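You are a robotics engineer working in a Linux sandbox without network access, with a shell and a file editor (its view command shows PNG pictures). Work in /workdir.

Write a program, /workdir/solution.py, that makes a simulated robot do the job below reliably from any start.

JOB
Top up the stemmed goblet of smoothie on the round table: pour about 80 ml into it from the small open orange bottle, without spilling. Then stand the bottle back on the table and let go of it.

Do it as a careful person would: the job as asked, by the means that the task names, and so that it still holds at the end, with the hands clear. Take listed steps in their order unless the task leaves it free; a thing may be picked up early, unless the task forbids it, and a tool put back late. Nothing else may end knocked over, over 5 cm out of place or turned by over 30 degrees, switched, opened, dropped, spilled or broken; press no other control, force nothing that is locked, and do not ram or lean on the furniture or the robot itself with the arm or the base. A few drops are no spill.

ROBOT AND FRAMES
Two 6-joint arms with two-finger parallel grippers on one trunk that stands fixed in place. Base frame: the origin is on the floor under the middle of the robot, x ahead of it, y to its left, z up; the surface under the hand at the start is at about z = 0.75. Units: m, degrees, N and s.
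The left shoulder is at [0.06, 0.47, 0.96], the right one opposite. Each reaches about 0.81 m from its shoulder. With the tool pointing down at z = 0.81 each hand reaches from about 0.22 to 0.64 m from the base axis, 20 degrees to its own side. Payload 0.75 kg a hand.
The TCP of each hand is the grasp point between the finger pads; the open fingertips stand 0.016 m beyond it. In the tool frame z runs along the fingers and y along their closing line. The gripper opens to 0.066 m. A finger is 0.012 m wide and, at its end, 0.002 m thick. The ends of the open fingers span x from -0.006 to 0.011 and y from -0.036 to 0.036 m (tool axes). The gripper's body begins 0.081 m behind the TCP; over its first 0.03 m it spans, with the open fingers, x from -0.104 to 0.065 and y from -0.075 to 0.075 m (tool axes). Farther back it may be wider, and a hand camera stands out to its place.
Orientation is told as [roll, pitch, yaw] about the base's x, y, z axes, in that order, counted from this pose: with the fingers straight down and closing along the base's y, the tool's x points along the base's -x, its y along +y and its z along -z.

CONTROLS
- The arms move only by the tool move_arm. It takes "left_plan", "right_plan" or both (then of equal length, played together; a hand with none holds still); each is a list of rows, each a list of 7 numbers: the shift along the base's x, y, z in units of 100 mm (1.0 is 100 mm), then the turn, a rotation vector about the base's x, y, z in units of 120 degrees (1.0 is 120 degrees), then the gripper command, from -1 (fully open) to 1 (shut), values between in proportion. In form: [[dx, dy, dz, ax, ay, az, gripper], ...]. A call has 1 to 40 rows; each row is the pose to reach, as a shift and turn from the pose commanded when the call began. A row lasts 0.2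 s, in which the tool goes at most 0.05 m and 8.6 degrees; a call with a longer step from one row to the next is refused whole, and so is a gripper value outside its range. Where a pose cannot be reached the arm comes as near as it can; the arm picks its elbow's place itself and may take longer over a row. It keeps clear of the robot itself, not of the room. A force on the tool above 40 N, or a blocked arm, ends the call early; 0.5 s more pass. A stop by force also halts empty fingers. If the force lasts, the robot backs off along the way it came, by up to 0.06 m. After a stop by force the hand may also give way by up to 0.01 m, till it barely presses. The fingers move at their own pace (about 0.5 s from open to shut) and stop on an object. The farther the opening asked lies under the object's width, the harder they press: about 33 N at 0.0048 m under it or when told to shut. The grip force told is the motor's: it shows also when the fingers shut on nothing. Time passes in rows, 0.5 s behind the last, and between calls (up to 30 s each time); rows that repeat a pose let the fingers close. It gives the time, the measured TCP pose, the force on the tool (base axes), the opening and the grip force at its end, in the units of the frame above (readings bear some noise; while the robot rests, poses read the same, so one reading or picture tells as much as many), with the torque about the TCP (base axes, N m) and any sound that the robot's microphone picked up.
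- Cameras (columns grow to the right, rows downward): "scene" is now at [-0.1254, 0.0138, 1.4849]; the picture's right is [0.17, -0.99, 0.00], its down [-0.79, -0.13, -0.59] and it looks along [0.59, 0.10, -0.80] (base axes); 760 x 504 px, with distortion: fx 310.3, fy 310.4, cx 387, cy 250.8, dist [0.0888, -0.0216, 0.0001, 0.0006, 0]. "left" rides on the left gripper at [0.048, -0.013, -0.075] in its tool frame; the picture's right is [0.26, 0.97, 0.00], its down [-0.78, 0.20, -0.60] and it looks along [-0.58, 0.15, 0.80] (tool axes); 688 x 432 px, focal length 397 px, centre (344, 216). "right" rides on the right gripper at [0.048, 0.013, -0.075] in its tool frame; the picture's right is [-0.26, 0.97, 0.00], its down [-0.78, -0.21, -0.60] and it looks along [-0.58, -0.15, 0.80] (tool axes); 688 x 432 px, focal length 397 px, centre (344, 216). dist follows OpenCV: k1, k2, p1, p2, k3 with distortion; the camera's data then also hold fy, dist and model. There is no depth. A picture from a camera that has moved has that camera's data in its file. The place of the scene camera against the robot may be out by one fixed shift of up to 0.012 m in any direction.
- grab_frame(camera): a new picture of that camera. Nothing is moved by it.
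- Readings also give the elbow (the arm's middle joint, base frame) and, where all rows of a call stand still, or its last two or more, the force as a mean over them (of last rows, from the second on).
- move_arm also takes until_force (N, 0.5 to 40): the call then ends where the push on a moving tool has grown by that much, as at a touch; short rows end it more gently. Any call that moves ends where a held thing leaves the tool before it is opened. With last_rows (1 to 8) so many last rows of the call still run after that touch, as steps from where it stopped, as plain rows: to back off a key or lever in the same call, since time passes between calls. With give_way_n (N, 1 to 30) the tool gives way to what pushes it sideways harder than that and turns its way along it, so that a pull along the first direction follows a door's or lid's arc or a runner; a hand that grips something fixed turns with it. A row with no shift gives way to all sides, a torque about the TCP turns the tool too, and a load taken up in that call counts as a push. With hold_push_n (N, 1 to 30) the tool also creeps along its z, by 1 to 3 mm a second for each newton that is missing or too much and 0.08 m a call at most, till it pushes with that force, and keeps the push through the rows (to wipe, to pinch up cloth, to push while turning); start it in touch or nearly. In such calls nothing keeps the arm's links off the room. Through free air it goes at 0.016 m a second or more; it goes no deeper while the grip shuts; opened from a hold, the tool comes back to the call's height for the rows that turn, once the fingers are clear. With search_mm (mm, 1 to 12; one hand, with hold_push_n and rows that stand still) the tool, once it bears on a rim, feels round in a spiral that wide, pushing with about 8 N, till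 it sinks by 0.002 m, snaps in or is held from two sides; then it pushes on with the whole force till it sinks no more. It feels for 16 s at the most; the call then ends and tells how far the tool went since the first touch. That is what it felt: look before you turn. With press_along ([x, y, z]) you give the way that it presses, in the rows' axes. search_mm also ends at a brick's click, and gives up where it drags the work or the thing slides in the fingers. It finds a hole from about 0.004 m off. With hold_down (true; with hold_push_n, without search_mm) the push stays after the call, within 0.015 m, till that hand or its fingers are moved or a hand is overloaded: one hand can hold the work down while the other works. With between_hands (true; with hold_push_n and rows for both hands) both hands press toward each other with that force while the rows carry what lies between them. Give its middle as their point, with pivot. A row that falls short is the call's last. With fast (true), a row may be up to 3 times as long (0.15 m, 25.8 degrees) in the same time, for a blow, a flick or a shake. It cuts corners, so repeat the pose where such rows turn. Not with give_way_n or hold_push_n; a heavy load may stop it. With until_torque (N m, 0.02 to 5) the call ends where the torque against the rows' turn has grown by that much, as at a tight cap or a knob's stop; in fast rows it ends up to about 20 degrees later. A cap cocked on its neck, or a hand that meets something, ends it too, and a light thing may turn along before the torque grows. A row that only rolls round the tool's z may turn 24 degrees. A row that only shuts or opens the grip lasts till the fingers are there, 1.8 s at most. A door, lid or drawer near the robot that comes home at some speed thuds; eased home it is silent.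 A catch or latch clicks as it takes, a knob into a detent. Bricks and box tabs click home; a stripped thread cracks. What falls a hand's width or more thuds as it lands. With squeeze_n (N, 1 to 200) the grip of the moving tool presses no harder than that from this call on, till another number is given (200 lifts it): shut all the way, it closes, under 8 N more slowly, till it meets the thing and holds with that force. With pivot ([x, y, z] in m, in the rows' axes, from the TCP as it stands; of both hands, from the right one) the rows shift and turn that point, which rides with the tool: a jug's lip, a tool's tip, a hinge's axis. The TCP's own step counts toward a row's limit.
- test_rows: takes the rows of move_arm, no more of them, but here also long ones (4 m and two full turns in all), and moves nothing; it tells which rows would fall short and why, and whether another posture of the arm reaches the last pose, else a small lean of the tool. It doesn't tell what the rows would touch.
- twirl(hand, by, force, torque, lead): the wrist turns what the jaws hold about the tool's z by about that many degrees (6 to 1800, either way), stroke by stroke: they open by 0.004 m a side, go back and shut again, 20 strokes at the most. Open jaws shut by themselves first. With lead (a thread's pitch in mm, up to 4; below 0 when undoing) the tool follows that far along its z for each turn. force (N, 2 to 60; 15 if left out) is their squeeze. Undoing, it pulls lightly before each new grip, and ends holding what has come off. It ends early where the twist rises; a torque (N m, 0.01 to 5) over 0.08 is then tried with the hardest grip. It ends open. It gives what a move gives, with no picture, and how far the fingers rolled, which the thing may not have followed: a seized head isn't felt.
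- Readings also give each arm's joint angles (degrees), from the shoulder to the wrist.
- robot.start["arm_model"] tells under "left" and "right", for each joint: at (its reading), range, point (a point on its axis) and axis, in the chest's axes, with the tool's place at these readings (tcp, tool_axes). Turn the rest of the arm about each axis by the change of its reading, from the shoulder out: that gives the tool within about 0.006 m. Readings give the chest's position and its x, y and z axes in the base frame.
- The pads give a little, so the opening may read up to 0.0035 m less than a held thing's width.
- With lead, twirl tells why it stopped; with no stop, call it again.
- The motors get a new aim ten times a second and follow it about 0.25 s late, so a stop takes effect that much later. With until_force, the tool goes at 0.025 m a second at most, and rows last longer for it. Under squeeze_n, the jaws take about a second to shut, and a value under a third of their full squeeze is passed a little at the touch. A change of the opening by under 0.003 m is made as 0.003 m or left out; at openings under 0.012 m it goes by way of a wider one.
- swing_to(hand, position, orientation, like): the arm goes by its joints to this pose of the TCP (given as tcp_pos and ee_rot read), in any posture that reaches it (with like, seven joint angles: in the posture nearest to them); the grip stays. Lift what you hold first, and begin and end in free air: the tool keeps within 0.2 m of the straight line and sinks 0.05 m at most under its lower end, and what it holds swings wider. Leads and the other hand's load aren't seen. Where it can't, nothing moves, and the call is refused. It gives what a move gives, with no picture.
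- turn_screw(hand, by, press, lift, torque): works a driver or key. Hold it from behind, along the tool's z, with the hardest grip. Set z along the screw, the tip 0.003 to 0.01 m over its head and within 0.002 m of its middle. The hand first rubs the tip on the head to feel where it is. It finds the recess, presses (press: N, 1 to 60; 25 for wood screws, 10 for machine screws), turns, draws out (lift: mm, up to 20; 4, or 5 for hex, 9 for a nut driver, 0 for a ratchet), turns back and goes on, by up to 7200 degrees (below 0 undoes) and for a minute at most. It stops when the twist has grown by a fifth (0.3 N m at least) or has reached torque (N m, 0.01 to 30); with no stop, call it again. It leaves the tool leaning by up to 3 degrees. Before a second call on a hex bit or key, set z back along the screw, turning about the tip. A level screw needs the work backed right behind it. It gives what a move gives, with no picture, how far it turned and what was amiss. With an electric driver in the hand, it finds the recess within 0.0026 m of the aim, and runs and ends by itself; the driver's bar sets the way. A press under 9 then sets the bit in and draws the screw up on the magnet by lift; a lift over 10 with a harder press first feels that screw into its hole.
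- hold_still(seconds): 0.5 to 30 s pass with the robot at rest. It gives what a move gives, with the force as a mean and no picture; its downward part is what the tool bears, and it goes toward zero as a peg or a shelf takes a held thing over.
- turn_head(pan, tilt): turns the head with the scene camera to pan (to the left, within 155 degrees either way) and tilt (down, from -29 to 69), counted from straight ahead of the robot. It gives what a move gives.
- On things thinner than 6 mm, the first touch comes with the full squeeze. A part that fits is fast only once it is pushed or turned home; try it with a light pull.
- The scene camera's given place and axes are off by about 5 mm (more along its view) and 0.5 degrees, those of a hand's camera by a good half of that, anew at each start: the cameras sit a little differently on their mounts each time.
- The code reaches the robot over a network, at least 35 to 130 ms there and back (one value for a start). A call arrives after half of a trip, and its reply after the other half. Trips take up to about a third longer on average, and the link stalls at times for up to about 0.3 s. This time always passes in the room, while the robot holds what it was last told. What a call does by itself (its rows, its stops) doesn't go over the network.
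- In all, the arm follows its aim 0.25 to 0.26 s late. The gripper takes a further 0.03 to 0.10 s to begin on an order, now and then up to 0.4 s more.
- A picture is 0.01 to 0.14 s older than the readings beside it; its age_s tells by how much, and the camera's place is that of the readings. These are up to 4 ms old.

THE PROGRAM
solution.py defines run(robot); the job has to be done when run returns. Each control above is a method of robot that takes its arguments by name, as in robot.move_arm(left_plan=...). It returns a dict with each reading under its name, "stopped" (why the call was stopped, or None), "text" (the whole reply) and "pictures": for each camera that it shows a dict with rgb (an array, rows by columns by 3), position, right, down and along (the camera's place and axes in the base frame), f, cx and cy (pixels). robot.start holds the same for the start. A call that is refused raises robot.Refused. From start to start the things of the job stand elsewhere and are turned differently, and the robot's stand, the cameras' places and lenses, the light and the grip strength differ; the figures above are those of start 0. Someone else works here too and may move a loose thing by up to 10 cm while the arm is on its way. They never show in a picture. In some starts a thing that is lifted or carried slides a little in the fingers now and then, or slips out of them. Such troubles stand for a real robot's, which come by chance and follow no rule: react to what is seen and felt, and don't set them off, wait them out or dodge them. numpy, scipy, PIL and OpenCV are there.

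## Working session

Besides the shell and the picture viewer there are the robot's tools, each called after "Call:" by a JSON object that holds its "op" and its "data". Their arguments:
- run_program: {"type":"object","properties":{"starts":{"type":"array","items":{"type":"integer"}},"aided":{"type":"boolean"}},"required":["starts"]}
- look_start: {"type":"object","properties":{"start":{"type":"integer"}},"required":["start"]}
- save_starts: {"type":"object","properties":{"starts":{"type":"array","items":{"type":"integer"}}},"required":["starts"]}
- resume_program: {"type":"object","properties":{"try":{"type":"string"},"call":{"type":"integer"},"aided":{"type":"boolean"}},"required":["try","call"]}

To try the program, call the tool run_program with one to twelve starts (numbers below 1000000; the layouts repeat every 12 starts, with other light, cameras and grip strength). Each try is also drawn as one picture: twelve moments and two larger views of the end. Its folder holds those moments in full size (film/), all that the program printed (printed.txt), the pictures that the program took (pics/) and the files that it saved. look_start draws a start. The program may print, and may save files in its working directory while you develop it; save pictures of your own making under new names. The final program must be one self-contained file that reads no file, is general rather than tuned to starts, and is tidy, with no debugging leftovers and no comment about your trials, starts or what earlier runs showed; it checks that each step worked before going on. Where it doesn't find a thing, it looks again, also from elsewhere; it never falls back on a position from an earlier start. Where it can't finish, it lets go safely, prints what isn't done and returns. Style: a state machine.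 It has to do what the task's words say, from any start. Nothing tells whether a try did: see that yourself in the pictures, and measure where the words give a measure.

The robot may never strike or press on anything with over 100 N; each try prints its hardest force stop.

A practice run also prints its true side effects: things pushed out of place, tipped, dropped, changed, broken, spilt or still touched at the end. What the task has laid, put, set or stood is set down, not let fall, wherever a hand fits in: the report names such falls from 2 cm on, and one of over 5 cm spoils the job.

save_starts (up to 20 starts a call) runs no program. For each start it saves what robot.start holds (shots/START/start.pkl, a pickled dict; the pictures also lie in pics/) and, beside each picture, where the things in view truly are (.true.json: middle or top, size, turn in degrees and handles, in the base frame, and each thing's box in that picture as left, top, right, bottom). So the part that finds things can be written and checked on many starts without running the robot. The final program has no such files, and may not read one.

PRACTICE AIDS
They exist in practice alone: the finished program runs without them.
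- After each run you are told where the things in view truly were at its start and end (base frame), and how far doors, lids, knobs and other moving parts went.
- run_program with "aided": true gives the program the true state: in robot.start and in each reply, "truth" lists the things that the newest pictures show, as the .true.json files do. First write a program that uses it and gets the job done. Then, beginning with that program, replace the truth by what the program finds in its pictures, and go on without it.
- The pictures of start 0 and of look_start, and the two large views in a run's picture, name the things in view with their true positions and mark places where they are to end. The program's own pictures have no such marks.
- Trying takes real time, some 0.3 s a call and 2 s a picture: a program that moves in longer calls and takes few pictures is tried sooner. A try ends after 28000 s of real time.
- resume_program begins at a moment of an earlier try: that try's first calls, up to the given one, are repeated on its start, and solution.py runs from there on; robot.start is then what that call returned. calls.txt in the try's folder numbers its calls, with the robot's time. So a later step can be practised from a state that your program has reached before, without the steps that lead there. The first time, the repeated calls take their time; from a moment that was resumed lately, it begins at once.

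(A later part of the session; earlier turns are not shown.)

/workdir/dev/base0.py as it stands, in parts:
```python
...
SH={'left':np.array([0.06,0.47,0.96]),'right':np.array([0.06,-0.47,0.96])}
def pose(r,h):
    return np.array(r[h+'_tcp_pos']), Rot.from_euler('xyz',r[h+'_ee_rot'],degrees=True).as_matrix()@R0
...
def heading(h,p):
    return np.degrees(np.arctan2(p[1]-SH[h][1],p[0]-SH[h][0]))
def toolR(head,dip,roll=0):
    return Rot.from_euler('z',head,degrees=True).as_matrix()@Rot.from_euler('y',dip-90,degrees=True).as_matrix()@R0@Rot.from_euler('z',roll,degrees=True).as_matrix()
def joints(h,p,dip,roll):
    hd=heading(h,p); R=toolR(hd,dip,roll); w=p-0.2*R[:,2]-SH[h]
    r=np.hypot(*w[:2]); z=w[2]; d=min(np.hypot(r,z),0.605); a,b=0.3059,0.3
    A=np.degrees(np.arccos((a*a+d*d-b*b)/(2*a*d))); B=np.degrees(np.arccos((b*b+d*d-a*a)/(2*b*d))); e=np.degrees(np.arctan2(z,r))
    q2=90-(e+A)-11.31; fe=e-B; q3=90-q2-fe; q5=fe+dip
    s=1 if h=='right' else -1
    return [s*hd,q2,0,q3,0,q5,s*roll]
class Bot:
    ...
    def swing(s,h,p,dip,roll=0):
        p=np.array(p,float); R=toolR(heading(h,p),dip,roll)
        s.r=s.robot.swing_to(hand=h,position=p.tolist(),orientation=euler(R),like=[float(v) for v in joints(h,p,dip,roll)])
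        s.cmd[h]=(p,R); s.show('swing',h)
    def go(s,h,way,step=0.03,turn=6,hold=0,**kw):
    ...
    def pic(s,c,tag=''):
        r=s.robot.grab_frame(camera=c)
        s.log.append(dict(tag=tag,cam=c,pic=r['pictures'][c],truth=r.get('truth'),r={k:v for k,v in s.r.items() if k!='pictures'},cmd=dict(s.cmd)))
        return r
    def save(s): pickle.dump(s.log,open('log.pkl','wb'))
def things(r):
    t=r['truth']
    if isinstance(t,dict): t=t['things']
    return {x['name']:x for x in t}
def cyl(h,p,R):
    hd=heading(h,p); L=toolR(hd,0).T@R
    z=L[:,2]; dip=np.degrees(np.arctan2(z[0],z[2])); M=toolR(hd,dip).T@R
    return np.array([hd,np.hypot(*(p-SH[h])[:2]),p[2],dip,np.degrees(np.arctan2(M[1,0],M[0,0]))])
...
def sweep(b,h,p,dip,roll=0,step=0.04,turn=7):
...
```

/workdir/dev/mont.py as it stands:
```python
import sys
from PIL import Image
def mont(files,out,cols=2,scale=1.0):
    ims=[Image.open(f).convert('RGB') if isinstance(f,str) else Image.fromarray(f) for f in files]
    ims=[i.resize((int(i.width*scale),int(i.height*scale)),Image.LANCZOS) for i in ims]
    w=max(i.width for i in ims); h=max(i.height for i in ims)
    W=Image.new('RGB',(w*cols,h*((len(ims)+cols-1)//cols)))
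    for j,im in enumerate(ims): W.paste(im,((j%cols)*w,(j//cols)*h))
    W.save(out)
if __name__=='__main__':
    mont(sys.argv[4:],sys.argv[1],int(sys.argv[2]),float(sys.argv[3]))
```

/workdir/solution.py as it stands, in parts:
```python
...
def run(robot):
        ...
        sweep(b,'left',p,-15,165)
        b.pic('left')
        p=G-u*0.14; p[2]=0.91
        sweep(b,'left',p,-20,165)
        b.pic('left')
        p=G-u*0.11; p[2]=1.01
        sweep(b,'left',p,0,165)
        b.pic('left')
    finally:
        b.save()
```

View /tmp/m.png

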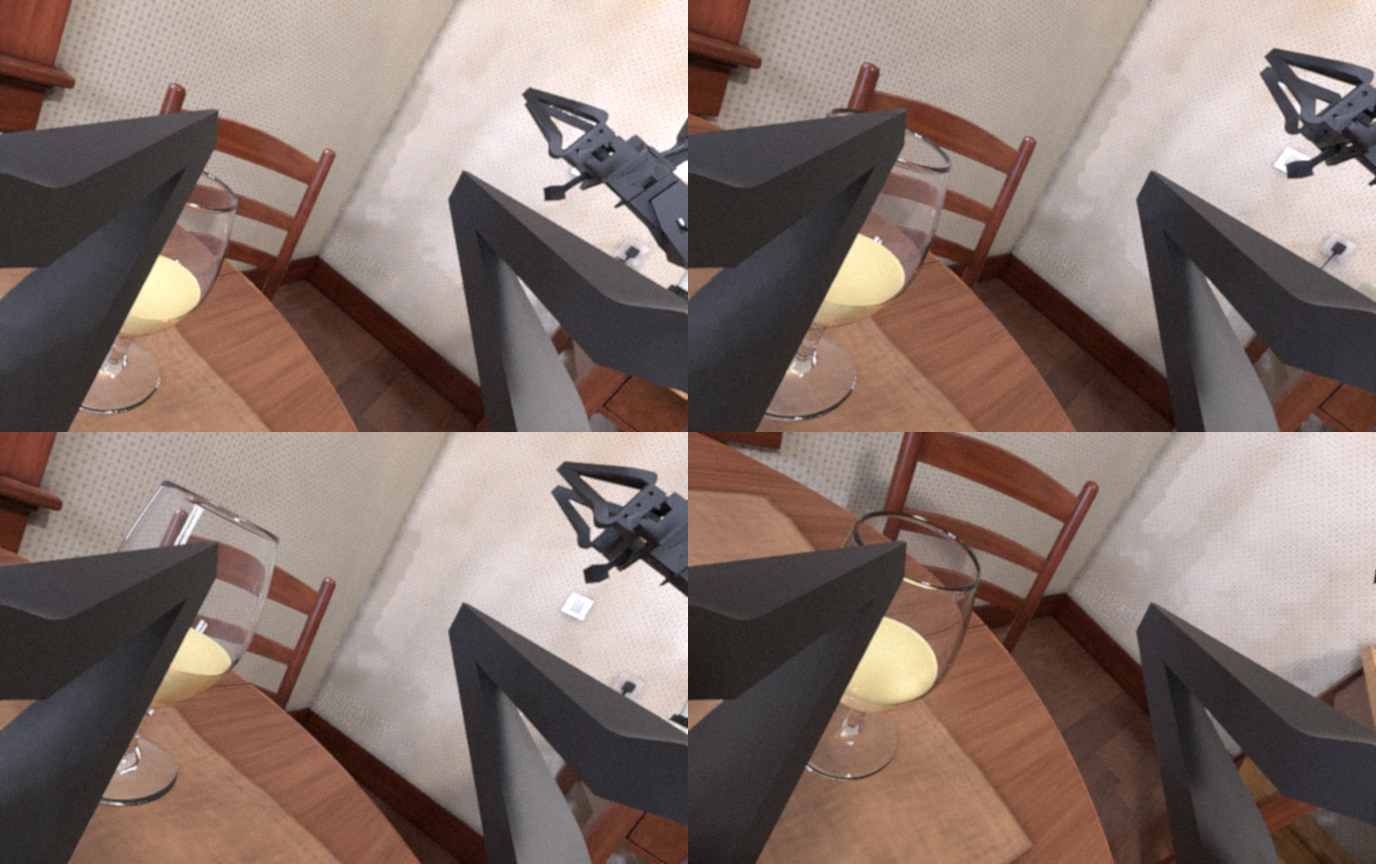

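```bash
cd /workdir; cat >> dev/base0.py <<'EOF'
def reach(b,h,p,R,n=3,tol=0.002,**kw):
    p=np.array(p,float)
    for i in range(n):
        pm,Rm=pose(b.r,h)
        if i and np.linalg.norm(p-pm)<tol: break
        b.go(h,[(b.cmd[h][0]+p-pm,R@Rm.T@b.cmd[h][1])],**kw)
EOF
cat > dev/exp1.py <<'EOF'
def run(robot):
    b=Bot(robot)
    def show(tag,h):
        c=cyl(h,*b.cmd[h]); q=np.array(b.r[h+'_joint angles'])
        print(tag,h[0],b.r['clock'],b.r[h+'_tcp_pos'],q[[0,1,3,4,5,6]],np.round(q-joints(h,b.cmd[h][0],c[3],c[4]),1)[[0,1,3,5,6]],b.r[h+'_opening'],b.r['stopped'] or '', [k for k in b.r if 'reach' in k or 'sound' in k] or '')
    b.show=show
    def tb(r):
        t=things(r).get('smoothie bottle'); print('   bottle',t and {k:v for k,v in t.items() if k not in('name','size')})
    try:
        T=things(robot.start); B=np.array(T['smoothie bottle']['centre']); G=np.array(T['goblet']['centre'])
        hd=np.radians(heading('left',G)); u=np.array([np.cos(hd),np.sin(hd),0])
        b.swing('right',[0.5,-0.3,1.1],0,0)
        b.swing('left',[0.55,0.35,1.1],0,0)
        b.swing('left',[0.55,0.35,1.1],-10,-165)
        b.pic('scene','survey')
        hd=heading('right',B); v=np.array([np.cos(np.radians(hd)),np.sin(np.radians(hd)),0])
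        g=np.array([B[0],B[1],0.825])
        sweep(b,'right',g-v*0.11+[0,0,0.15],10)
        sweep(b,'right',g-v*0.10+[0,0,0.01],35); b.pic('right','far')
        reach(b,'right',g-v*0.06,toolR(hd,10)); b.pic('right','near')
        reach(b,'right',g-v*0.03,toolR(hd,10),step=0.01); tb(b.pic('right','near2'))
        reach(b,'right',g+v*0.005,toolR(hd,10),step=0.01); tb(b.pic('right','in'))
        b.grip['right']=1; b.go('right',[b.cmd['right']],hold=3); tb(b.pic('right','shut')); print(b.r['text'][-500:])
        pg,Rg=pose(b.r,'right')
        reach(b,'right',g+[0,0,0.1],toolR(hd,10),step=0.015); tb(b.pic('right','lift')); b.pic('scene','lift')
        p=G-u*0.14; p[2]=0.98
        sweep(b,'left',p+[0,0,0.1],-10,-165)
        hd=heading('right',G); v=np.array([np.cos(np.radians(hd)),np.sin(np.radians(hd)),0]); w=np.array([-v[1],v[0],0])
    finally:
        b.save()
EOF
python3 - <<'EOF'
s=open('dev/exp1.py').read()
s=s.replace("""        sweep(b,'left',p+[0,0,0.1],-10,-165)
""","")
s=s.replace("""    finally:""","""        up=Rg.T@[0,0,1]; mouth=Rg.T@(np.array([B[0],B[1],0.898])-pg)
        def pourpose(roll,lip):
            p=lip.copy()
            for i in range(5):
                R=toolR(heading('right',p),5,roll); a=R@up; d=np.array([0,0,-1])+a*a[2]; d/=np.linalg.norm(d)
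                p=lip-(R@mouth+0.016*d)
            return p,R
        side=G-w*0.09; side[2]=1.03
        sweep(b,'right',g+[0,0,0.2],10,step=0.02)
        sweep(b,'right',side,10,step=0.02)
        sweep(b,'left',p+[0,0,0.1],-10,-165)
        sweep(b,'left',p,-10,-165)
        tb(b.pic('left','side')); b.pic('scene','side')
        lip=np.array([G[0],G[1],0.922+0.03])-w*0.012
        reach(b,'right',*pourpose(-50,lip+[0,0,0.02]),step=0.01,turn=3)
        tb(b.pic('left','50')); b.pic('scene','50'); b.pic('right','50')
        for roll in (58,64,68,72,75,78,81,84):
            reach(b,'right',*pourpose(-roll,lip),n=1,step=0.005,turn=1)
            tb(b.pic('left',str(roll)))
            b.r=robot.hold_still(seconds=2); print('   ',b.r['right_force'],b.r['right_ft_torque'],[ (k,v) for k,v in b.r.items() if 'sound' in k or 'hear' in k])
            b.pic('left',str(roll)+'b')
        b.pic('scene','end'); b.pic('right','end')
        reach(b,'right',*pourpose(-50,lip+[0,0,0.02]),n=1,step=0.01,turn=5)
        r=b.pic('left','back'); print(r['truth'])
    finally:""")
open('dev/exp1.py','w').write(s)
EOF
cat dev/base0.py dev/exp1.py > solution.py
```

```text
(no output)
```

Call:
{"op": "run_program", "data": {"starts": [1], "aided": true}}

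```text
start 1: the program ran to its end; ended at 83 s after 70 calls; force stops 0; side effects: bottle mango tipped; spilled 115 ml or g; spilled 47 ml, which were soaked up; something was spilt; picture: runs/006_start1/film.png
truly, at the start (base frame, m): smoothie bottle middle [0.346, 0.039, 0.824], turned 55.0 degrees; goblet middle [0.655, -0.119, 0.837], turned 84.0 degrees; lid middle [0.38, 0.23, 0.757], turned -90.0 degrees
truly, at the end (base frame, m): smoothie bottle middle [0.394, 0.082, 0.777], turned 148.0 degrees; goblet middle [0.655, -0.119, 0.837], turned 84.0 degrees; placemat middle [0.745, -0.036, 0.752], its own corners [[0.501, 0.122, 0.752], [0.51, -0.194, 0.752], [0.973, -0.185, 0.753], [0.964, 0.131, 0.752]], 100% lying open; lid middle [0.38, 0.23, 0.757], turned -90.0 degrees
0.1  0.9] 0.0  
   bottle {'centre': [0.394, 0.082, 0.777], 'yaw': 148.0, 'tilt': 90, 'foot_top_z': [0.742, 0.812]}
    [-8.4, -2.8, 1.9] [0.2, -0.29, 0.03] []
go r 55.9 [0.7075, -0.1909, 0.925] [ 23.3  47.5  77.8   0.1 -29.5 -68.1] [ 0.   2.2  0.3 -0.  -0.1] 0.0  
   bottle {'centre': [0.394, 0.082, 0.777], 'yaw': 148.0, 'tilt': 90, 'foot_top_z': [0.742, 0.812]}
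    [1.4, 0.1, -4.4] [0.09, -0.36, 0.05] []
go r 60.5 [0.7078, -0.1907, 0.9313] [ 23.3  46.7  77.7   0.2 -28.2 -72.1] [-0.   3.1  0.2  0.4 -0.1] 0.0  
   bottle {'centre': [0.394, 0.082, 0.777], 'yaw': 148.0, 'tilt': 90, 'foot_top_z': [0.742, 0.812]}
    [5.4, 2.3, -8.0] [0.04, 0.07, -0.04] []
go r 64.8 [0.7079, -0.1898, 0.9457] [ 23.3  45.6  77.7  -0.9 -28.2 -74.2] [-0.   3.2  0.2  0.2  0.9] 0.0  
   bottle {'centre': [0.394, 0.082, 0.777], 'yaw': 148.0, 'tilt': 90, 'foot_top_z': [0.742, 0.812]}
    [8.0, 4.8, -7.2] [0.08, -0.05, -0.01] []
go r 69.1 [0.7086, -0.1915, 0.9509] [ 23.2  45.1  77.7   0.3 -27.9 -78.5] [-0.   3.2  0.1 -0.  -0.3] 0.0  
   bottle {'centre': [0.394, 0.082, 0.777], 'yaw': 148.0, 'tilt': 90, 'foot_top_z': [0.742, 0.812]}
    [11.3, 4.4, -9.0] [0.09, -0.36, 0.06] []
go r 73.2 [0.7077, -0.1906, 0.9544] [ 23.3  44.5  77.7  -0.4 -27.  -80.6] [-0.   3.   0.2  0.2  0.4] 0.0  
   bottle {'centre': [0.394, 0.082, 0.777], 'yaw': 148.0, 'tilt': 90, 'foot_top_z': [0.742, 0.812]}
    [11.1, 3.3, -7.8] [0.08, -0.35, 0.05] []
go r 77.5 [0.7076, -0.1897, 0.9557] [ 23.3  44.3  77.7  -1.1 -26.8 -83. ] [-0.   3.   0.4  0.1  1.1] 0.0  
   bottle {'centre': [0.394, 0.082, 0.777], 'yaw': 148.0, 'tilt': 90, 'foot_top_z': [0.742, 0.812]}
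    [6.1, 3.2, -7.9] [0.07, -0.12, 0.0] []
go r 82.7 [0.7041, -0.1846, 0.9605] [ 24.6  44.1  78.1   5.4 -28.5 -55.2] [ 0.6  1.  -0.1  0.4 -4.9] 0.0  
[{'name': 'smoothie bottle', 'centre': [0.394, 0.082, 0.777], 'size': [0.056, 0.056, 0.148], 'yaw': 148.0, 'tilt': 90, 'foot_top_z': [0.742, 0.812]}, {'name': 'goblet', 'centre': [0.655, -0.119, 0.837], 'size': [0.082, 0.08, 0.17], 'yaw': 84.0, 'tilt': 0, 'foot_top_z': [0.752, 0.922]}, {'name': 'placemat', 'centre': [0.745, -0.036, 0.752], 'corners': [[0.973, -0.185, 0.753], [0.964, 0.131, 0.752], [0.501, 0.122, 0.752], [0.51, -0.194, 0.752]], 'top_z': 0.755, 'own_corners': [[0.501, 0.122, 0.752], [0.51, -0.194, 0.752], [0.973, -0.185, 0.753], [0.964, 0.131, 0.752]], 'lies_open': 1.0}, {'name': 'lid', 'centre': [0.38, 0.23, 0.757], 'size': [0.041, 0.041, 0.015], 'yaw': -90.0, 'tilt': 0, 'foot_top_z': [0.75, 0.765]}]
```

```bash
cd /workdir; head -24 runs/006_start1/printed.txt | cut -c1-220;  python3 dev/mont.py /tmp/m.png 3 0.7 $(ls runs/006_start1/pics/*right.png | head -7 | tail -6)
```

```text
swing r 3.5 [0.5036, -0.2976, 1.0841] [ 21.1  -5.5 130.5  -0.5 -32.7   0.5] [-0.   1.8 -0.2  0.7  0.5] 0.0659  
swing l 7.2 [0.5537, 0.3458, 1.0817] [ 14.    0.4 123.9  -0.7 -31.9   0.5] [ 0.2  2.  -0.3  0.7  0.5] 0.0659  
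swing l 10.1 [0.5502, 0.3494, 1.0978] [ 13.8   3.3 126.3  -0.2 -49.3 164.9] [ 0.   0.2 -0.1  0.2 -0.1] 0.0659  
go r 12.7 [0.2948, -0.0591, 0.9754] [ 60.1   6.9 135.8  -0.7 -42.2   0.4] [-0.6 -0.3 -0.2  1.   0.4] 0.0659  
go r 14.1 [0.2955, -0.0541, 0.8329] [ 6.050e+01  2.310e+01  1.284e+02  0.000e+00 -2.600e+01 -1.000e-01] [-0.2 -0.2  0.9 -0.2 -0.1] 0.0659  
go r 16.1 [0.3167, -0.011, 0.8214] [ 6.080e+01  4.130e+01  1.218e+02 -1.000e-01 -6.230e+01 -2.000e-01] [-0.   0.1  0.4  0.8 -0.1] 0.0659  
go r 16.9 [0.318, -0.0108, 0.8246] [ 6.070e+01  4.150e+01  1.218e+02  0.000e+00 -6.360e+01 -1.000e-01] [-0.   0.6 -0.2  0.6 -0.2] 0.0659  
go r 17.7 [0.3159, -0.0148, 0.8209] [ 6.070e+01  4.150e+01  1.226e+02  0.000e+00 -6.370e+01 -1.000e-01] [-0.   1.1 -0.1  0.3 -0.3] 0.0659  
go r 19.3 [0.3298, 0.0119, 0.8296] [ 6.070e+01  4.220e+01  1.163e+02 -1.000e-01 -5.890e+01  3.000e-01] [-0.   0.3  0.5 -0.   0. ] 0.0659  
go r 20.1 [0.3306, 0.0141, 0.8254] [ 60.7  43.1 115.5  -0.3 -58.8   0.3] [ 0.1  0.5  0.3 -0.2  0.3] 0.0659  
   bottle {'centre': [0.347, 0.039, 0.824], 'yaw': 55.0, 'tilt': 0, 'foot_top_z': [0.75, 0.898]}
go r 21.7 [0.3477, 0.0435, 0.8232] [ 6.080e+01  4.590e+01  1.074e+02  2.000e-01 -5.320e+01 -1.000e-01] [ 0.3  0.6  0.4 -0.3  0.1] 0.0659  
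   bottle {'centre': [0.366, 0.057, 0.826], 'yaw': 52.0, 'tilt': 19, 'foot_top_z': [0.746, 0.907]}
go r 23.5 [0.3493, 0.0439, 0.8226] [ 60.8  46.  107.1   0.7 -52.7  -0.6] [ 0.3  0.7  0.1  0.2 -0.4] 0.0  
   bottle {'centre': [0.394, 0.082, 0.777], 'yaw': 148.0, 'tilt': 90, 'foot_top_z': [0.742, 0.812]}
.0439, 0.8226]
right_ee_rot: [-1.4, -79.7, 61.7]
right_force: [-3.1, -8.7, 4.6]
right_mean force: [-4.31, -7.46, 5.48]
right_ft_torque: [0.37, -0.22, 0.07]
right_opening: 0.0
right_finger_force: 20.8
right_joint angles: [60.8, 46.0, 0.0, 107.1, 0.7, -52.7, -0.6]
right_elbow: [0.185, -0.2459, 1.1256]
```

View /tmp/m.png

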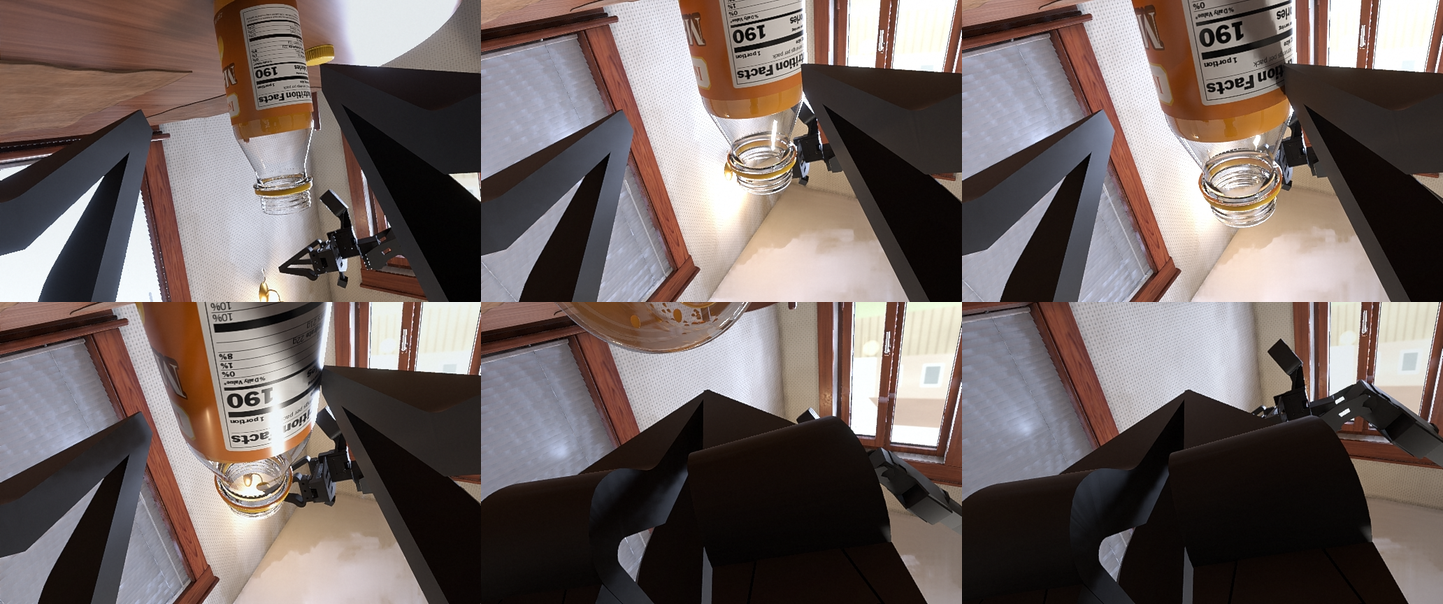

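```bash
cd /workdir; cat > dev/a1.py <<'EOF'
import pickle, numpy as np, cv2, sys
sys.path.insert(0,'dev')
from base0 import *
from mont import mont
def ray(p,uv):
    K=np.array([[p['f'],0,p['cx']],[0,p.get('fy',p['f']),p['cy']],[0,0,1]])
    n=cv2.undistortPoints(np.array([[uv]],float),K,np.array(p.get('dist',[0]*5),float))[0,0]
    return n[0]*p['right']+n[1]*p['down']+p['along']
for i,uvs in ((0,[(240,291),(440,321),(600,345)]),(1,[(200,403),(500,347)]),(8,[(320,268),(560,378)]),(11,[(200,365),(500,335)])):
    p=pickle.load(open(f'shots/{i}/start.pkl','rb'))['pictures']['scene']
    for uv in uvs:
        d=ray(p,uv); print(i,p['position']+d*(0.833-p['position'][2])/d[2])
ims=[]
for i in range(12):
    p=pickle.load(open(f'shots/{i}/start.pkl','rb'))['pictures']['right']['rgb']
    ims.append(np.ascontiguousarray(p[50:230,150:550]))
mont(ims,'/tmp/m.png',3)
L=pickle.load(open('runs/006_start1/log.pkl','rb'))
L2=pickle.load(open('runs/003_start1/log.pkl','rb'))
mont([np.ascontiguousarray(L[1]['pic']['rgb'][0:320,280:480]),np.ascontiguousarray(L2[3]['pic']['rgb'][0:320,310:510])],'/tmp/m2.png',2,3)
EOF
python3 dev/a1.py
```

```text
0 [0.17571927 0.41410932 0.833     ]
0 [ 0.17700178 -0.05447006  0.833     ]
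0 [ 0.18379587 -0.3794299   0.833     ]
1 [0.17258495 0.24413088 0.833     ]
1 [ 0.1730911  -0.28442388  0.833     ]
8 [0.16212052 0.37964733 0.833     ]
8 [ 0.16526988 -0.19649906  0.833     ]
11 [0.15612676 0.32045114 0.833     ]
11 [ 0.14823033 -0.27395206  0.833     ]
```

View /tmp/m.png

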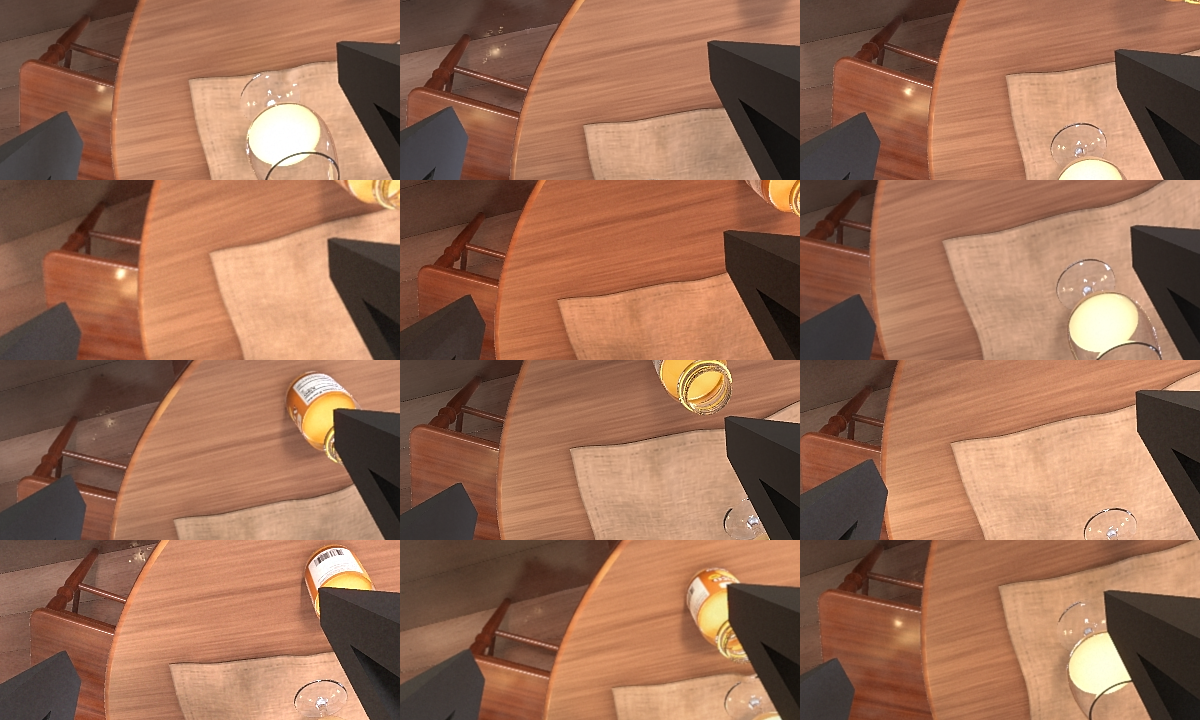

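View /tmp/m2.png

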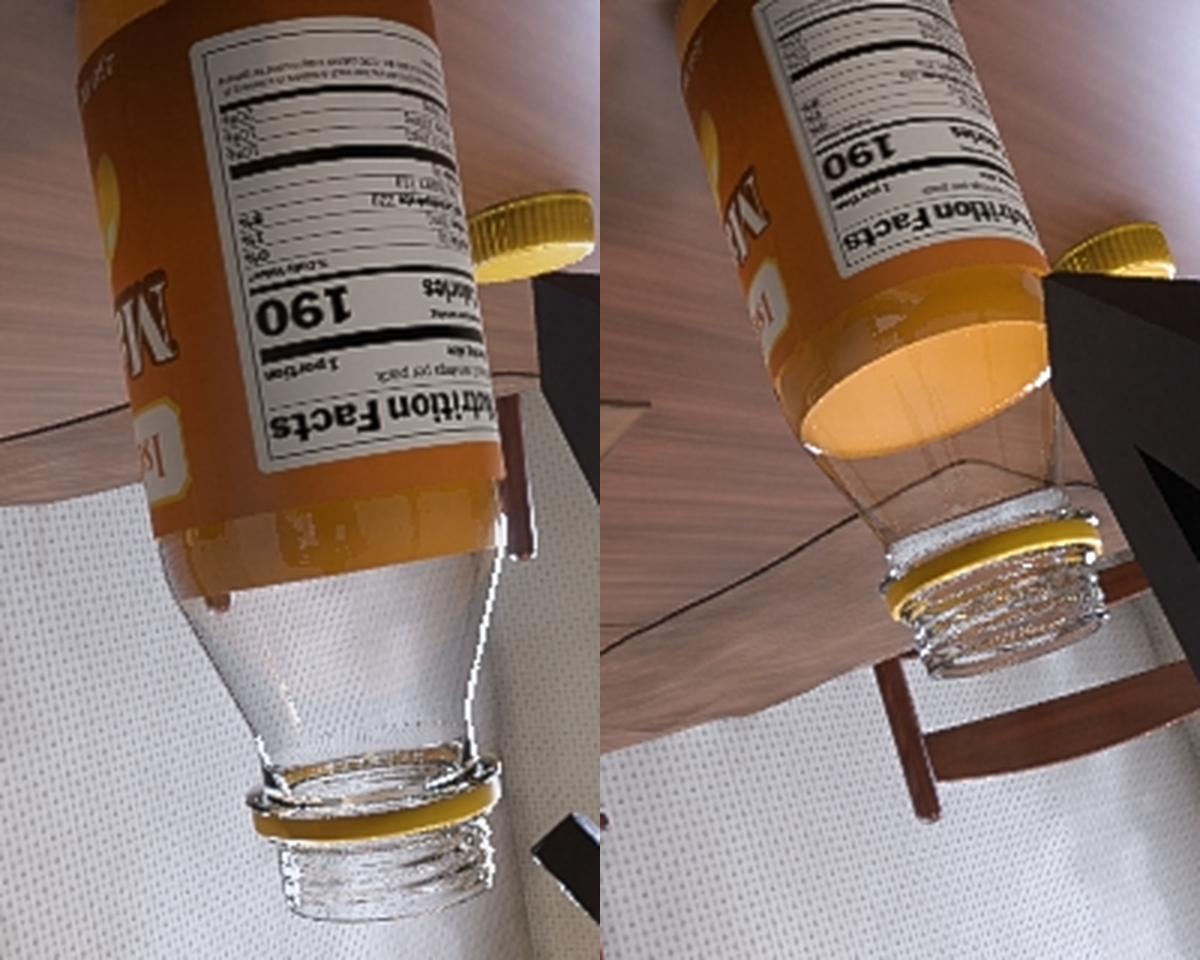

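```bash
cd /workdir; cat > dev/a2.py <<'EOF'
import pickle, numpy as np, cv2, sys
sys.path.insert(0,'dev')
from base0 import *
from mont import mont
L=pickle.load(open('runs/006_start1/log.pkl','rb')); e=L[1]; p=e['pic']
def ray(u,v):
    u=(u+.5)/3-.5+280; v=(v+.5)/3-.5
    d=(u-p['cx']+.5)/p['f']*p['right']+(v-p['cy']+.5)/p['f']*p['down']+p['along']; return d/np.linalg.norm(d)
U=lambda v:v/np.linalg.norm(v)
n1=U(np.cross(ray(77,60),ray(159,535))); n2=U(np.cross(ray(435,20),ray(505,480)))
a=U(np.cross(n1,n2)); a*=np.sign(a[2]); half=np.arccos(n1@n2)/2; D=0.028/np.sin(half)
m=U(np.cross(a,n1+n2)); m*=np.sign(m@p['along']); c=p['position']+m*D
print(a,D,c)
s=np.cross(a,m)
# unwrap on tangent geometry
r,h=np.meshgrid(np.arange(-0.04,0.04,0.0002),np.arange(0.075,-0.095,-0.0002))
P=c+h[...,None]*a+(r*np.sqrt(1-(r/D)**2))[...,None]*s-(r*r/D)[...,None]*m-p['position']
u=P@p['right']/(P@p['along'])*p['f']+p['cx']-.5; v=P@p['down']/(P@p['along'])*p['f']+p['cy']-.5
im=cv2.remap(p['rgb'],u.astype('f4'),v.astype('f4'),cv2.INTER_CUBIC)
for k in range(0,im.shape[0],25): cv2.line(im,(0,k),(20,k),(0,255,0)); cv2.putText(im,str(75-k//5),(22,k+4),0,.35,(0,255,0))
for k in range(0,400,25): im[::5,k]=(0,255,0)
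mont([im],'/tmp/m.png',1)
EOF
python3 dev/a2.py
```

```text
[0.07213324 0.02891665 0.99697574] 0.19666228635634844 [0.3408574  0.04418966 0.82507367]
```

View /tmp/m.png

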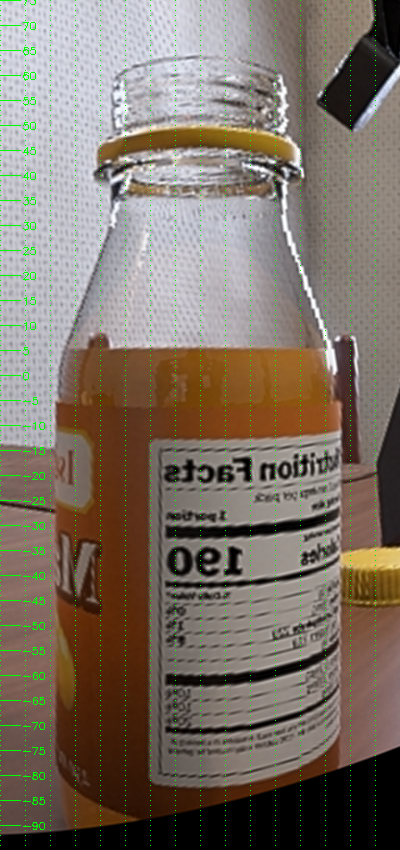

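```bash
cd /workdir; cat >> dev/base0.py <<'EOF'
def ik(h,p,R):
    w=np.array(p)-0.2*R[:,2]-SH[h]; psi=np.degrees(np.arctan2(w[1],w[0]))
    r=np.hypot(*w[:2]); z=w[2]; d=min(np.hypot(r,z),0.605); a,b=0.3059,0.3
    A=np.degrees(np.arccos((a*a+d*d-b*b)/(2*a*d))); B=np.degrees(np.arccos((b*b+d*d-a*a)/(2*b*d))); e=np.degrees(np.arctan2(z,r))
    q2=90-(e+A)-11.31; fe=e-B; q3=90-q2-fe
    x,y,c=Rot.from_matrix(toolR(psi,-fe).T@R).as_euler('ZYZ',degrees=True)
    if abs(x)>90: x,y,c=(x%360)-180,-y,(c%360)-180
    return np.array([psi,q2,q3,x,y,c])
def qread(r,h):
    s=1 if h=='right' else -1
    return np.array(r[h+'_joint angles'])[[0,1,3,4,5,6]]*[s,1,1,s,1,s]
EOF
cat > dev/exp2.py <<'EOF'
def run(robot):
    b=Bot(robot); D=[]
    def show(tag,h):
        D.append((tag,h,ik(h,*b.cmd[h]),qread(b.r,h),ik(h,*pose(b.r,h)),pose(b.r,h)[0]))
        bad=[(k,v) for k,v in b.r.items() if 'reach' in k or 'sound' in k or 'short' in str(v) and k!='text']
        if bad or b.r['stopped']: print(tag,h,b.cmd[h][0],b.r['stopped'],bad)
    b.show=show
    try:
        T=things(robot.start); B=np.array(T['smoothie bottle']['centre']); G=np.array(T['goblet']['centre'])
        hd=np.radians(heading('left',G)); u=np.array([np.cos(hd),np.sin(hd),0])
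        b.swing('right',[0.5,-0.35,1.1],0,0)
        b.swing('left',[0.53,0.38,1.1],0,0)
        b.swing('left',[0.53,0.38,1.1],-10,-165)
        b.r=robot.turn_head(pan=0,tilt=48)
        b.pic('scene','survey')
        p=G-u*0.14; p[2]=0.98
        sweep(b,'left',p+[0,0,0.1],5,-165); b.pic('left','high')
        sweep(b,'left',p,-10,-165); b.pic('left','low')
        sweep(b,'left',p+[0,0,0.12],-10,-165)
        sweep(b,'left',[0.53,0.38,1.1],-10,-165)
        rng=np.random.default_rng(int(abs(robot.start['left_tcp_pos'][1])*1e4))
        c=G.copy(); c[2]=1.08; c[1]-=0.08
        sweep(b,'right',c,0)
        for i in range(10): sweep(b,'right',c+rng.normal(0,0.015,3),rng.normal(0,2),rng.normal(0,4))
        hd=heading('right',B)+np.clip((0.33-B[0])*250,0,30); v=np.array([np.cos(np.radians(hd)),np.sin(np.radians(hd)),0])
        g=np.array([B[0],B[1],0.825])
        sweep(b,'right',g-v*0.11+[0,0,0.22],10)
        b.go('right',[(g-v*0.11+[0,0,0.1],toolR(hd,15))])
        reach(b,'right',g-v*0.11+[0,0,0.02],toolR(hd,30)); b.pic('right','far')
        reach(b,'right',g-v*0.07+[0,0,0.005],toolR(hd,20)); b.pic('right','mid')
        reach(b,'right',g-v*0.055,toolR(hd,12)); b.pic('right','near'); b.pic('scene','near')
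        print(robot.test_rows(right_plan=[[*(v*0.6),0,0,0,-1]])['text'])
    finally:
        b.save(); pickle.dump(D,open('fr.pkl','wb'))
EOF
cat dev/base0.py dev/exp2.py > solution.py
```

```text
(no output)
```

Call:
{"op": "run_program", "data": {"starts": [0,5,8], "aided": true}}

```text
start 0: the program ran to its end; ended at 38 s after 35 calls; force stops 0; side effects: none; picture: runs/007_start0/film.png
truly, at the start (base frame, m): smoothie bottle middle [0.277, 0.074, 0.824], turned 114.0 degrees; goblet middle [0.457, -0.046, 0.838], turned 37.0 degrees; lid middle [0.28, 0.28, 0.757], turned -90.0 degrees
truly, at the end (base frame, m): smoothie bottle middle [0.277, 0.074, 0.824], turned 114.0 degrees; goblet middle [0.457, -0.046, 0.838], turned 37.0 degrees; lid middle [0.28, 0.28, 0.757], turned -90.0 degrees; placemat middle [0.645, 0.015, 0.752], its own corners [[0.402, 0.17, 0.752], [0.411, -0.141, 0.752], [0.873, -0.134, 0.753], [0.864, 0.181, 0.752]], 100% lying open; placemat middle [0.651, 0.521, 0.752], its own corners [[0.415, 0.689, 0.753], [0.409, 0.373, 0.755], [0.872, 0.362, 0.756], [0.878, 0.677, 0.751]], 100% lying open
every row is in reach

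start 5: the program ran to its end; ended at 39 s after 35 calls; force stops 0; side effects: none; picture: runs/007_start5/film.png
truly, at the start (base frame, m): smoothie bottle middle [0.261, -0.064, 0.824], turned -139.0 degrees; goblet middle [0.516, -0.091, 0.837], turned 155.0 degrees; lid middle [0.28, 0.18, 0.757], turned -90.0 degrees
truly, at the end (base frame, m): smoothie bottle middle [0.261, -0.064, 0.824], turned -139.0 degrees; goblet middle [0.516, -0.091, 0.837], turned 155.0 degrees; lid middle [0.28, 0.18, 0.757], turned -90.0 degrees; placemat middle [0.651, 0.421, 0.752], its own corners [[0.415, 0.589, 0.753], [0.409, 0.273, 0.755], [0.872, 0.262, 0.756], [0.878, 0.577, 0.751]], 100% lying open; placemat middle [0.645, -0.085, 0.752], its own corners [[0.401, 0.072, 0.752], [0.41, -0.243, 0.752], [0.873, -0.234, 0.753], [0.864, 0.081, 0.752]], 100% lying open
go right [ 0.25634443 -0.11508954  0.8283    ] None [('right hand out of reach, approached as far as the arm can', "row 1 (row 1: the arm would meet the robot's body; short by 0.004 m and 2.0 degrees)")]
go right [ 0.25735634 -0.104299    0.8242    ] None [('right hand out of reach, approached as far as the arm can', "row 1 (row 1: the arm would meet the robot's body; short by 0.012 m and 6.0 degrees)")]
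go right [ 0.25816826 -0.09370845  0.8201    ] None [('right hand out of reach, approached as far as the arm can', "row 1 (row 1: the arm would meet the robot's body; short by 0.011 m and 6.0 degrees)")]
every row is in reach

start 8: the program ran to its end; ended at 38 s after 33 calls; force stops 0; side effects: none; picture: runs/007_start8/film.png
truly, at the start (base frame, m): smoothie bottle middle [0.217, 0.135, 0.824], turned -8.0 degrees; goblet middle [0.591, 0.029, 0.837], turned -74.0 degrees; lid middle [0.28, 0.28, 0.757], turned -90.0 degrees
truly, at the end (base frame, m): smoothie bottle middle [0.217, 0.135, 0.824], turned -8.0 degrees; goblet middle [0.591, 0.029, 0.837], turned -74.0 degrees; lid middle [0.28, 0.28, 0.757], turned -90.0 degrees; placemat middle [0.651, 0.52, 0.752], its own corners [[0.415, 0.689, 0.753], [0.409, 0.373, 0.755], [0.872, 0.361, 0.756], [0.878, 0.677, 0.751]], 100% lying open; placemat middle [0.645, 0.014, 0.752], its own corners [[0.401, 0.172, 0.752], [0.41, -0.144, 0.752], [0.873, -0.135, 0.753], [0.864, 0.181, 0.752]], 100% lying open
right hand would fall short: row 1 (row 1: the arm would meet the robot's body; short by 0.06 m and 0.0 degrees; no clear posture reaches the last pose from here; it does with the tool turned by [-11.0, 0.0, 10.0] degrees about the base axes)
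```

```bash
cd /workdir; cat > dev/a3.py <<'EOF'
import pickle, numpy as np, sys
sys.path.insert(0,'dev')
from mont import mont
np.set_printoptions(suppress=True,precision=1,linewidth=200)
D=pickle.load(open('runs/007_start8/fr.pkl','rb'))
prev=None
for t,h,qc,qm,qi,p in D:
    if h=='right':
        print(qm,'d',qm-(prev if prev is not None else qm),'off',qi-qc); prev=qm
D=pickle.load(open('runs/007_start5/fr.pkl','rb')); print(D[-1][3],D[-1][5])
ims=[]
for s in (5,8):
    L=pickle.load(open(f'runs/007_start{s}/log.pkl','rb'))
    ims+=[L[i]['pic']['rgb'] for i in (2,3,6)]
mont(ims,'/tmp/m.png',3,0.7)
EOF
python3 dev/a3.py
```

```text
[ 15.5  -8.5 133.4   0.3 -32.9  -0.1] d [0. 0. 0. 0. 0. 0.] off [ 0.1  1.5 -0.2 -0.   0.6  0.2]
[ 38.2  29.4  84.1   0.4 -22.2  -0.6] d [ 22.7  37.9 -49.3   0.1  10.7  -0.5] off [-0.1  0.2  1.3  0.6 -0.2 -0.7]
[ 39.5  33.1  81.9   0.2 -25.2  -3.3] d [ 1.3  3.7 -2.2 -0.2 -3.  -2.7] off [-0.1  0.2  1.1  0.2  0.5  0.1]
[ 37.9  29.1  87.6  -0.1 -23.3  -1.5] d [-1.6 -4.   5.7 -0.3  1.9  1.8] off [ 0.2  2.9 -0.7  0.   0.2 -0.2]
[ 38.2  29.   83.8   0.7 -19.5   0.1] d [ 0.3 -0.1 -3.8  0.8  3.8  1.6] off [-0.1  0.4  1.   0.4 -0.2 -0.8]
[ 40.5  29.2  81.6  -0.6 -17.3  -1.9] d [ 2.3  0.2 -2.2 -1.3  2.2 -2. ] off [-0.3  0.4  0.8 -0.8  0.1  1. ]
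[ 35.3  30.3  82.3  -0.4 -23.6   0.2] d [-5.2  1.1  0.7  0.2 -6.3  2.1] off [ 0.1  0.3 -0.  -0.6  0.4  0.6]
[ 38.4  30.4  81.5   0.1 -22.9  -0.9] d [ 3.1  0.1 -0.8  0.5  0.7 -1.1] off [-0.1  0.4  1.3  0.4 -0.3 -0.4]
[ 37.   31.9  81.5  -0.7 -21.9  -8.7] d [-1.4  1.5  0.  -0.8  1.  -7.8] off [ 0.1  0.4  0.2 -0.7 -0.2  1. ]
[ 36.7  25.   88.8   0.6 -25.8  -0.8] d [-0.3 -6.9  7.3  1.3 -3.9  7.9] off [ 0.3  2.7 -0.2  0.8  0.3 -0.9]
[ 38.8  27.6  88.1   0.  -23.7   5.8] d [ 2.1  2.6 -0.7 -0.6  2.1  6.6] off [-0.1  0.3  0.8  0.1  0.4 -0.1]
[ 37.1  28.8  80.7   0.5 -21.4  -1.1] d [-1.7  1.2 -7.4  0.5  2.3 -6.9] off [0.3 0.4 0.8 0.4 0.2 0.2]
[ 69.6   7.8 119.1   0.1 -24.8  -0.4] d [ 32.5 -21.   38.4  -0.4  -3.4   0.7] off [-0.2  2.1 -0.4  0.4  0.2 -0.6]
[ 53.8  26.7 112.8 -68.5 -52.1  39.5] d [-15.8  18.9  -6.3 -68.6 -27.3  39.9] off [ 0.2  0.1  0.7 -0.1  0.7 -0. ]
[ 55.3  32.8 109.2 -77.1 -42.3  43.7] d [ 1.5  6.1 -3.6 -8.6  9.8  4.2] off [-0.3  0.3  0.9  0.3 -0.4 -0.7]
[ 55.9  32.8 108.7 -77.9 -40.8  45.3] d [ 0.6  0.  -0.5 -0.8  1.5  1.6] off [-0.3  0.3  0.8 -0.1 -0.1  0.2]
[ 58.4  41.5 103.3 -63.3 -48.   33.1] d [  2.5   8.7  -5.4  14.6  -7.2 -12.2] off [-0.3  0.1  1.  -0.8  0.5  0.5]
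[ 59.1  46.5 100.6 -55.9 -55.2  27.5] d [ 0.7  5.  -2.7  7.4 -7.2 -5.6] off [-0.4 -0.7  1.4 -1.6  1.8  1.2]
[ 43.5  30.2 145.9 -38.2 -69.    2.5] [ 0.3 -0.1  0.8]
```

View /tmp/m.png

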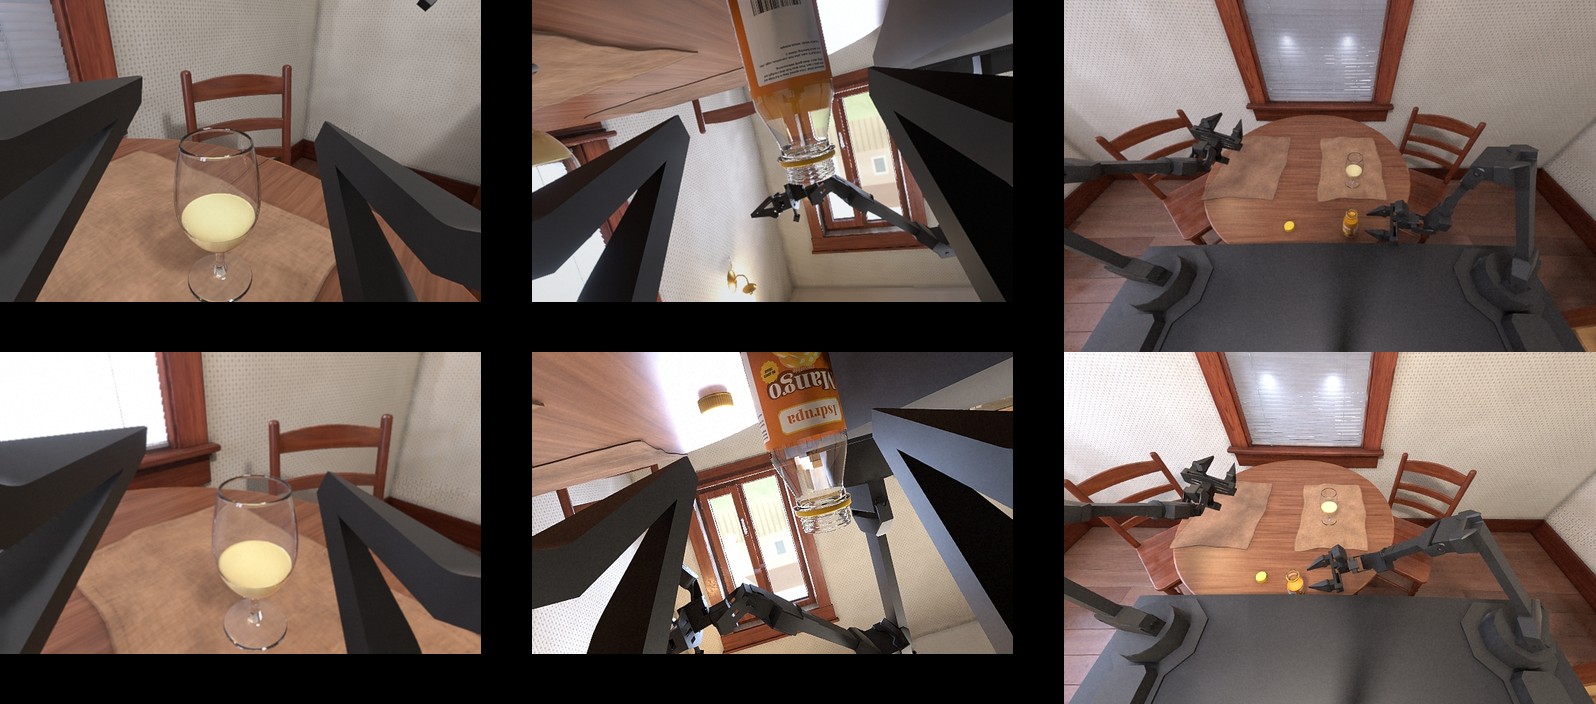

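```bash
cd /workdir; cat > dev/exp3.py <<'EOF'
import re
def run(robot):
    b=Bot(robot); b.show=lambda *a:None
    b.swing('right',[0.5,-0.35,1.1],0,0)
    b.swing('left',[0.53,0.38,1.1],0,0)
    b.swing('right',[0.36,0.0,1.02],5,0)
    p0,Ra=b.cmd['right']
    def row(p,R): return [float(v) for v in [*((np.array(p)-p0)*10),*(Rot.from_matrix(R@Ra.T).as_rotvec(degrees=True)/120),-1]]
    for y,z in ((0.135,0.825),(-0.1,0.825),(0.135,0.86)):
        for dip in (5,15,30,45):
            out=[]
            for hd in (45,60,75,90,105,120,135):
                R=toolR(hd,dip)
                t=robot.test_rows(right_plan=[row([0.36,y,z],R),row([0.15,y,z],R)])['text']
                m=re.search(r'row 2: ([^;]*); short by ([\d.]+) m',t)
                out.append(('!' if 'row 1' in t else '')+(f"{0.15+float(m[2]):.3f}{'' if 'body' in m[1] else '?'}" if m else t[:9]))
            print(y,z,dip,out)
    print(t)
EOF
cat dev/base0.py dev/exp3.py > solution.py
```

```text
(no output)
```

Call:
{"op": "run_program", "data": {"starts": [8], "aided": true}}

```text
start 8: the program ran to its end; ended at 13 s after 87 calls; force stops 0; side effects: none; picture: runs/008_start8/film.png
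truly, at the start (base frame, m): smoothie bottle middle [0.217, 0.135, 0.824], turned -8.0 degrees; goblet middle [0.591, 0.029, 0.837], turned -74.0 degrees; lid middle [0.28, 0.28, 0.757], turned -90.0 degrees
truly, at the end (base frame, m): smoothie bottle middle [0.217, 0.135, 0.824], turned -8.0 degrees; goblet middle [0.591, 0.029, 0.837], turned -74.0 degrees; placemat middle [0.651, 0.52, 0.752], its own corners [[0.415, 0.689, 0.753], [0.409, 0.373, 0.755], [0.872, 0.361, 0.756], [0.878, 0.677, 0.751]], 100% lying open; placemat middle [0.645, 0.014, 0.752], its own corners [[0.401, 0.172, 0.752], [0.41, -0.144, 0.752], [0.873, -0.135, 0.753], [0.864, 0.181, 0.752]], 100% lying open; lid middle [0.28, 0.28, 0.757], turned -90.0 degrees
0.135 0.825 5 ['0.343', '0.305', '0.276', '0.254', '0.232', '!right han', '!right han']
0.135 0.825 15 ['0.301', '0.292', '0.276', '0.254', '0.232', '!right han', '!right han']
0.135 0.825 30 ['0.268', '0.262', '0.253', '0.238', '0.224', '!right han', '!right han']
0.135 0.825 45 ['0.255', '!right han', '0.242', '0.234', '0.223', '!right han', '!right han']
-0.1 0.825 5 ['0.347', '0.305', '0.276', '0.254', '0.232', '0.218', '0.216']
-0.1 0.825 15 ['0.301', '0.292', '0.276', '0.254', '0.232', '0.218', '0.216']
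-0.1 0.825 30 ['0.268', '0.262', '0.253', '0.238', '0.224', '0.217', '0.215']
-0.1 0.825 45 ['0.255', '0.245', '0.242', '0.234', '0.223', '0.218', '0.213']
0.135 0.86 5 ['0.260', '0.253', '0.246', '0.235', '0.221', '!right han', '!right han']
0.135 0.86 15 ['0.264', '0.249', '0.227', '0.204', '0.179', '0.157', '!right han']
0.135 0.86 30 ['every row', 'every row', 'every row', 'every row', 'every row', 'every row', '!right han']
0.135 0.86 45 ['every row', '!right han', '0.224?', 'every row', 'every row', '!right han', '!right han']
right hand would fall short: row 1, 2 (row 1: joint 2 at its end (1 is at the shoulder); short by 0.024 m and 10.0 degrees; another posture of the arm reaches the last pose)
```

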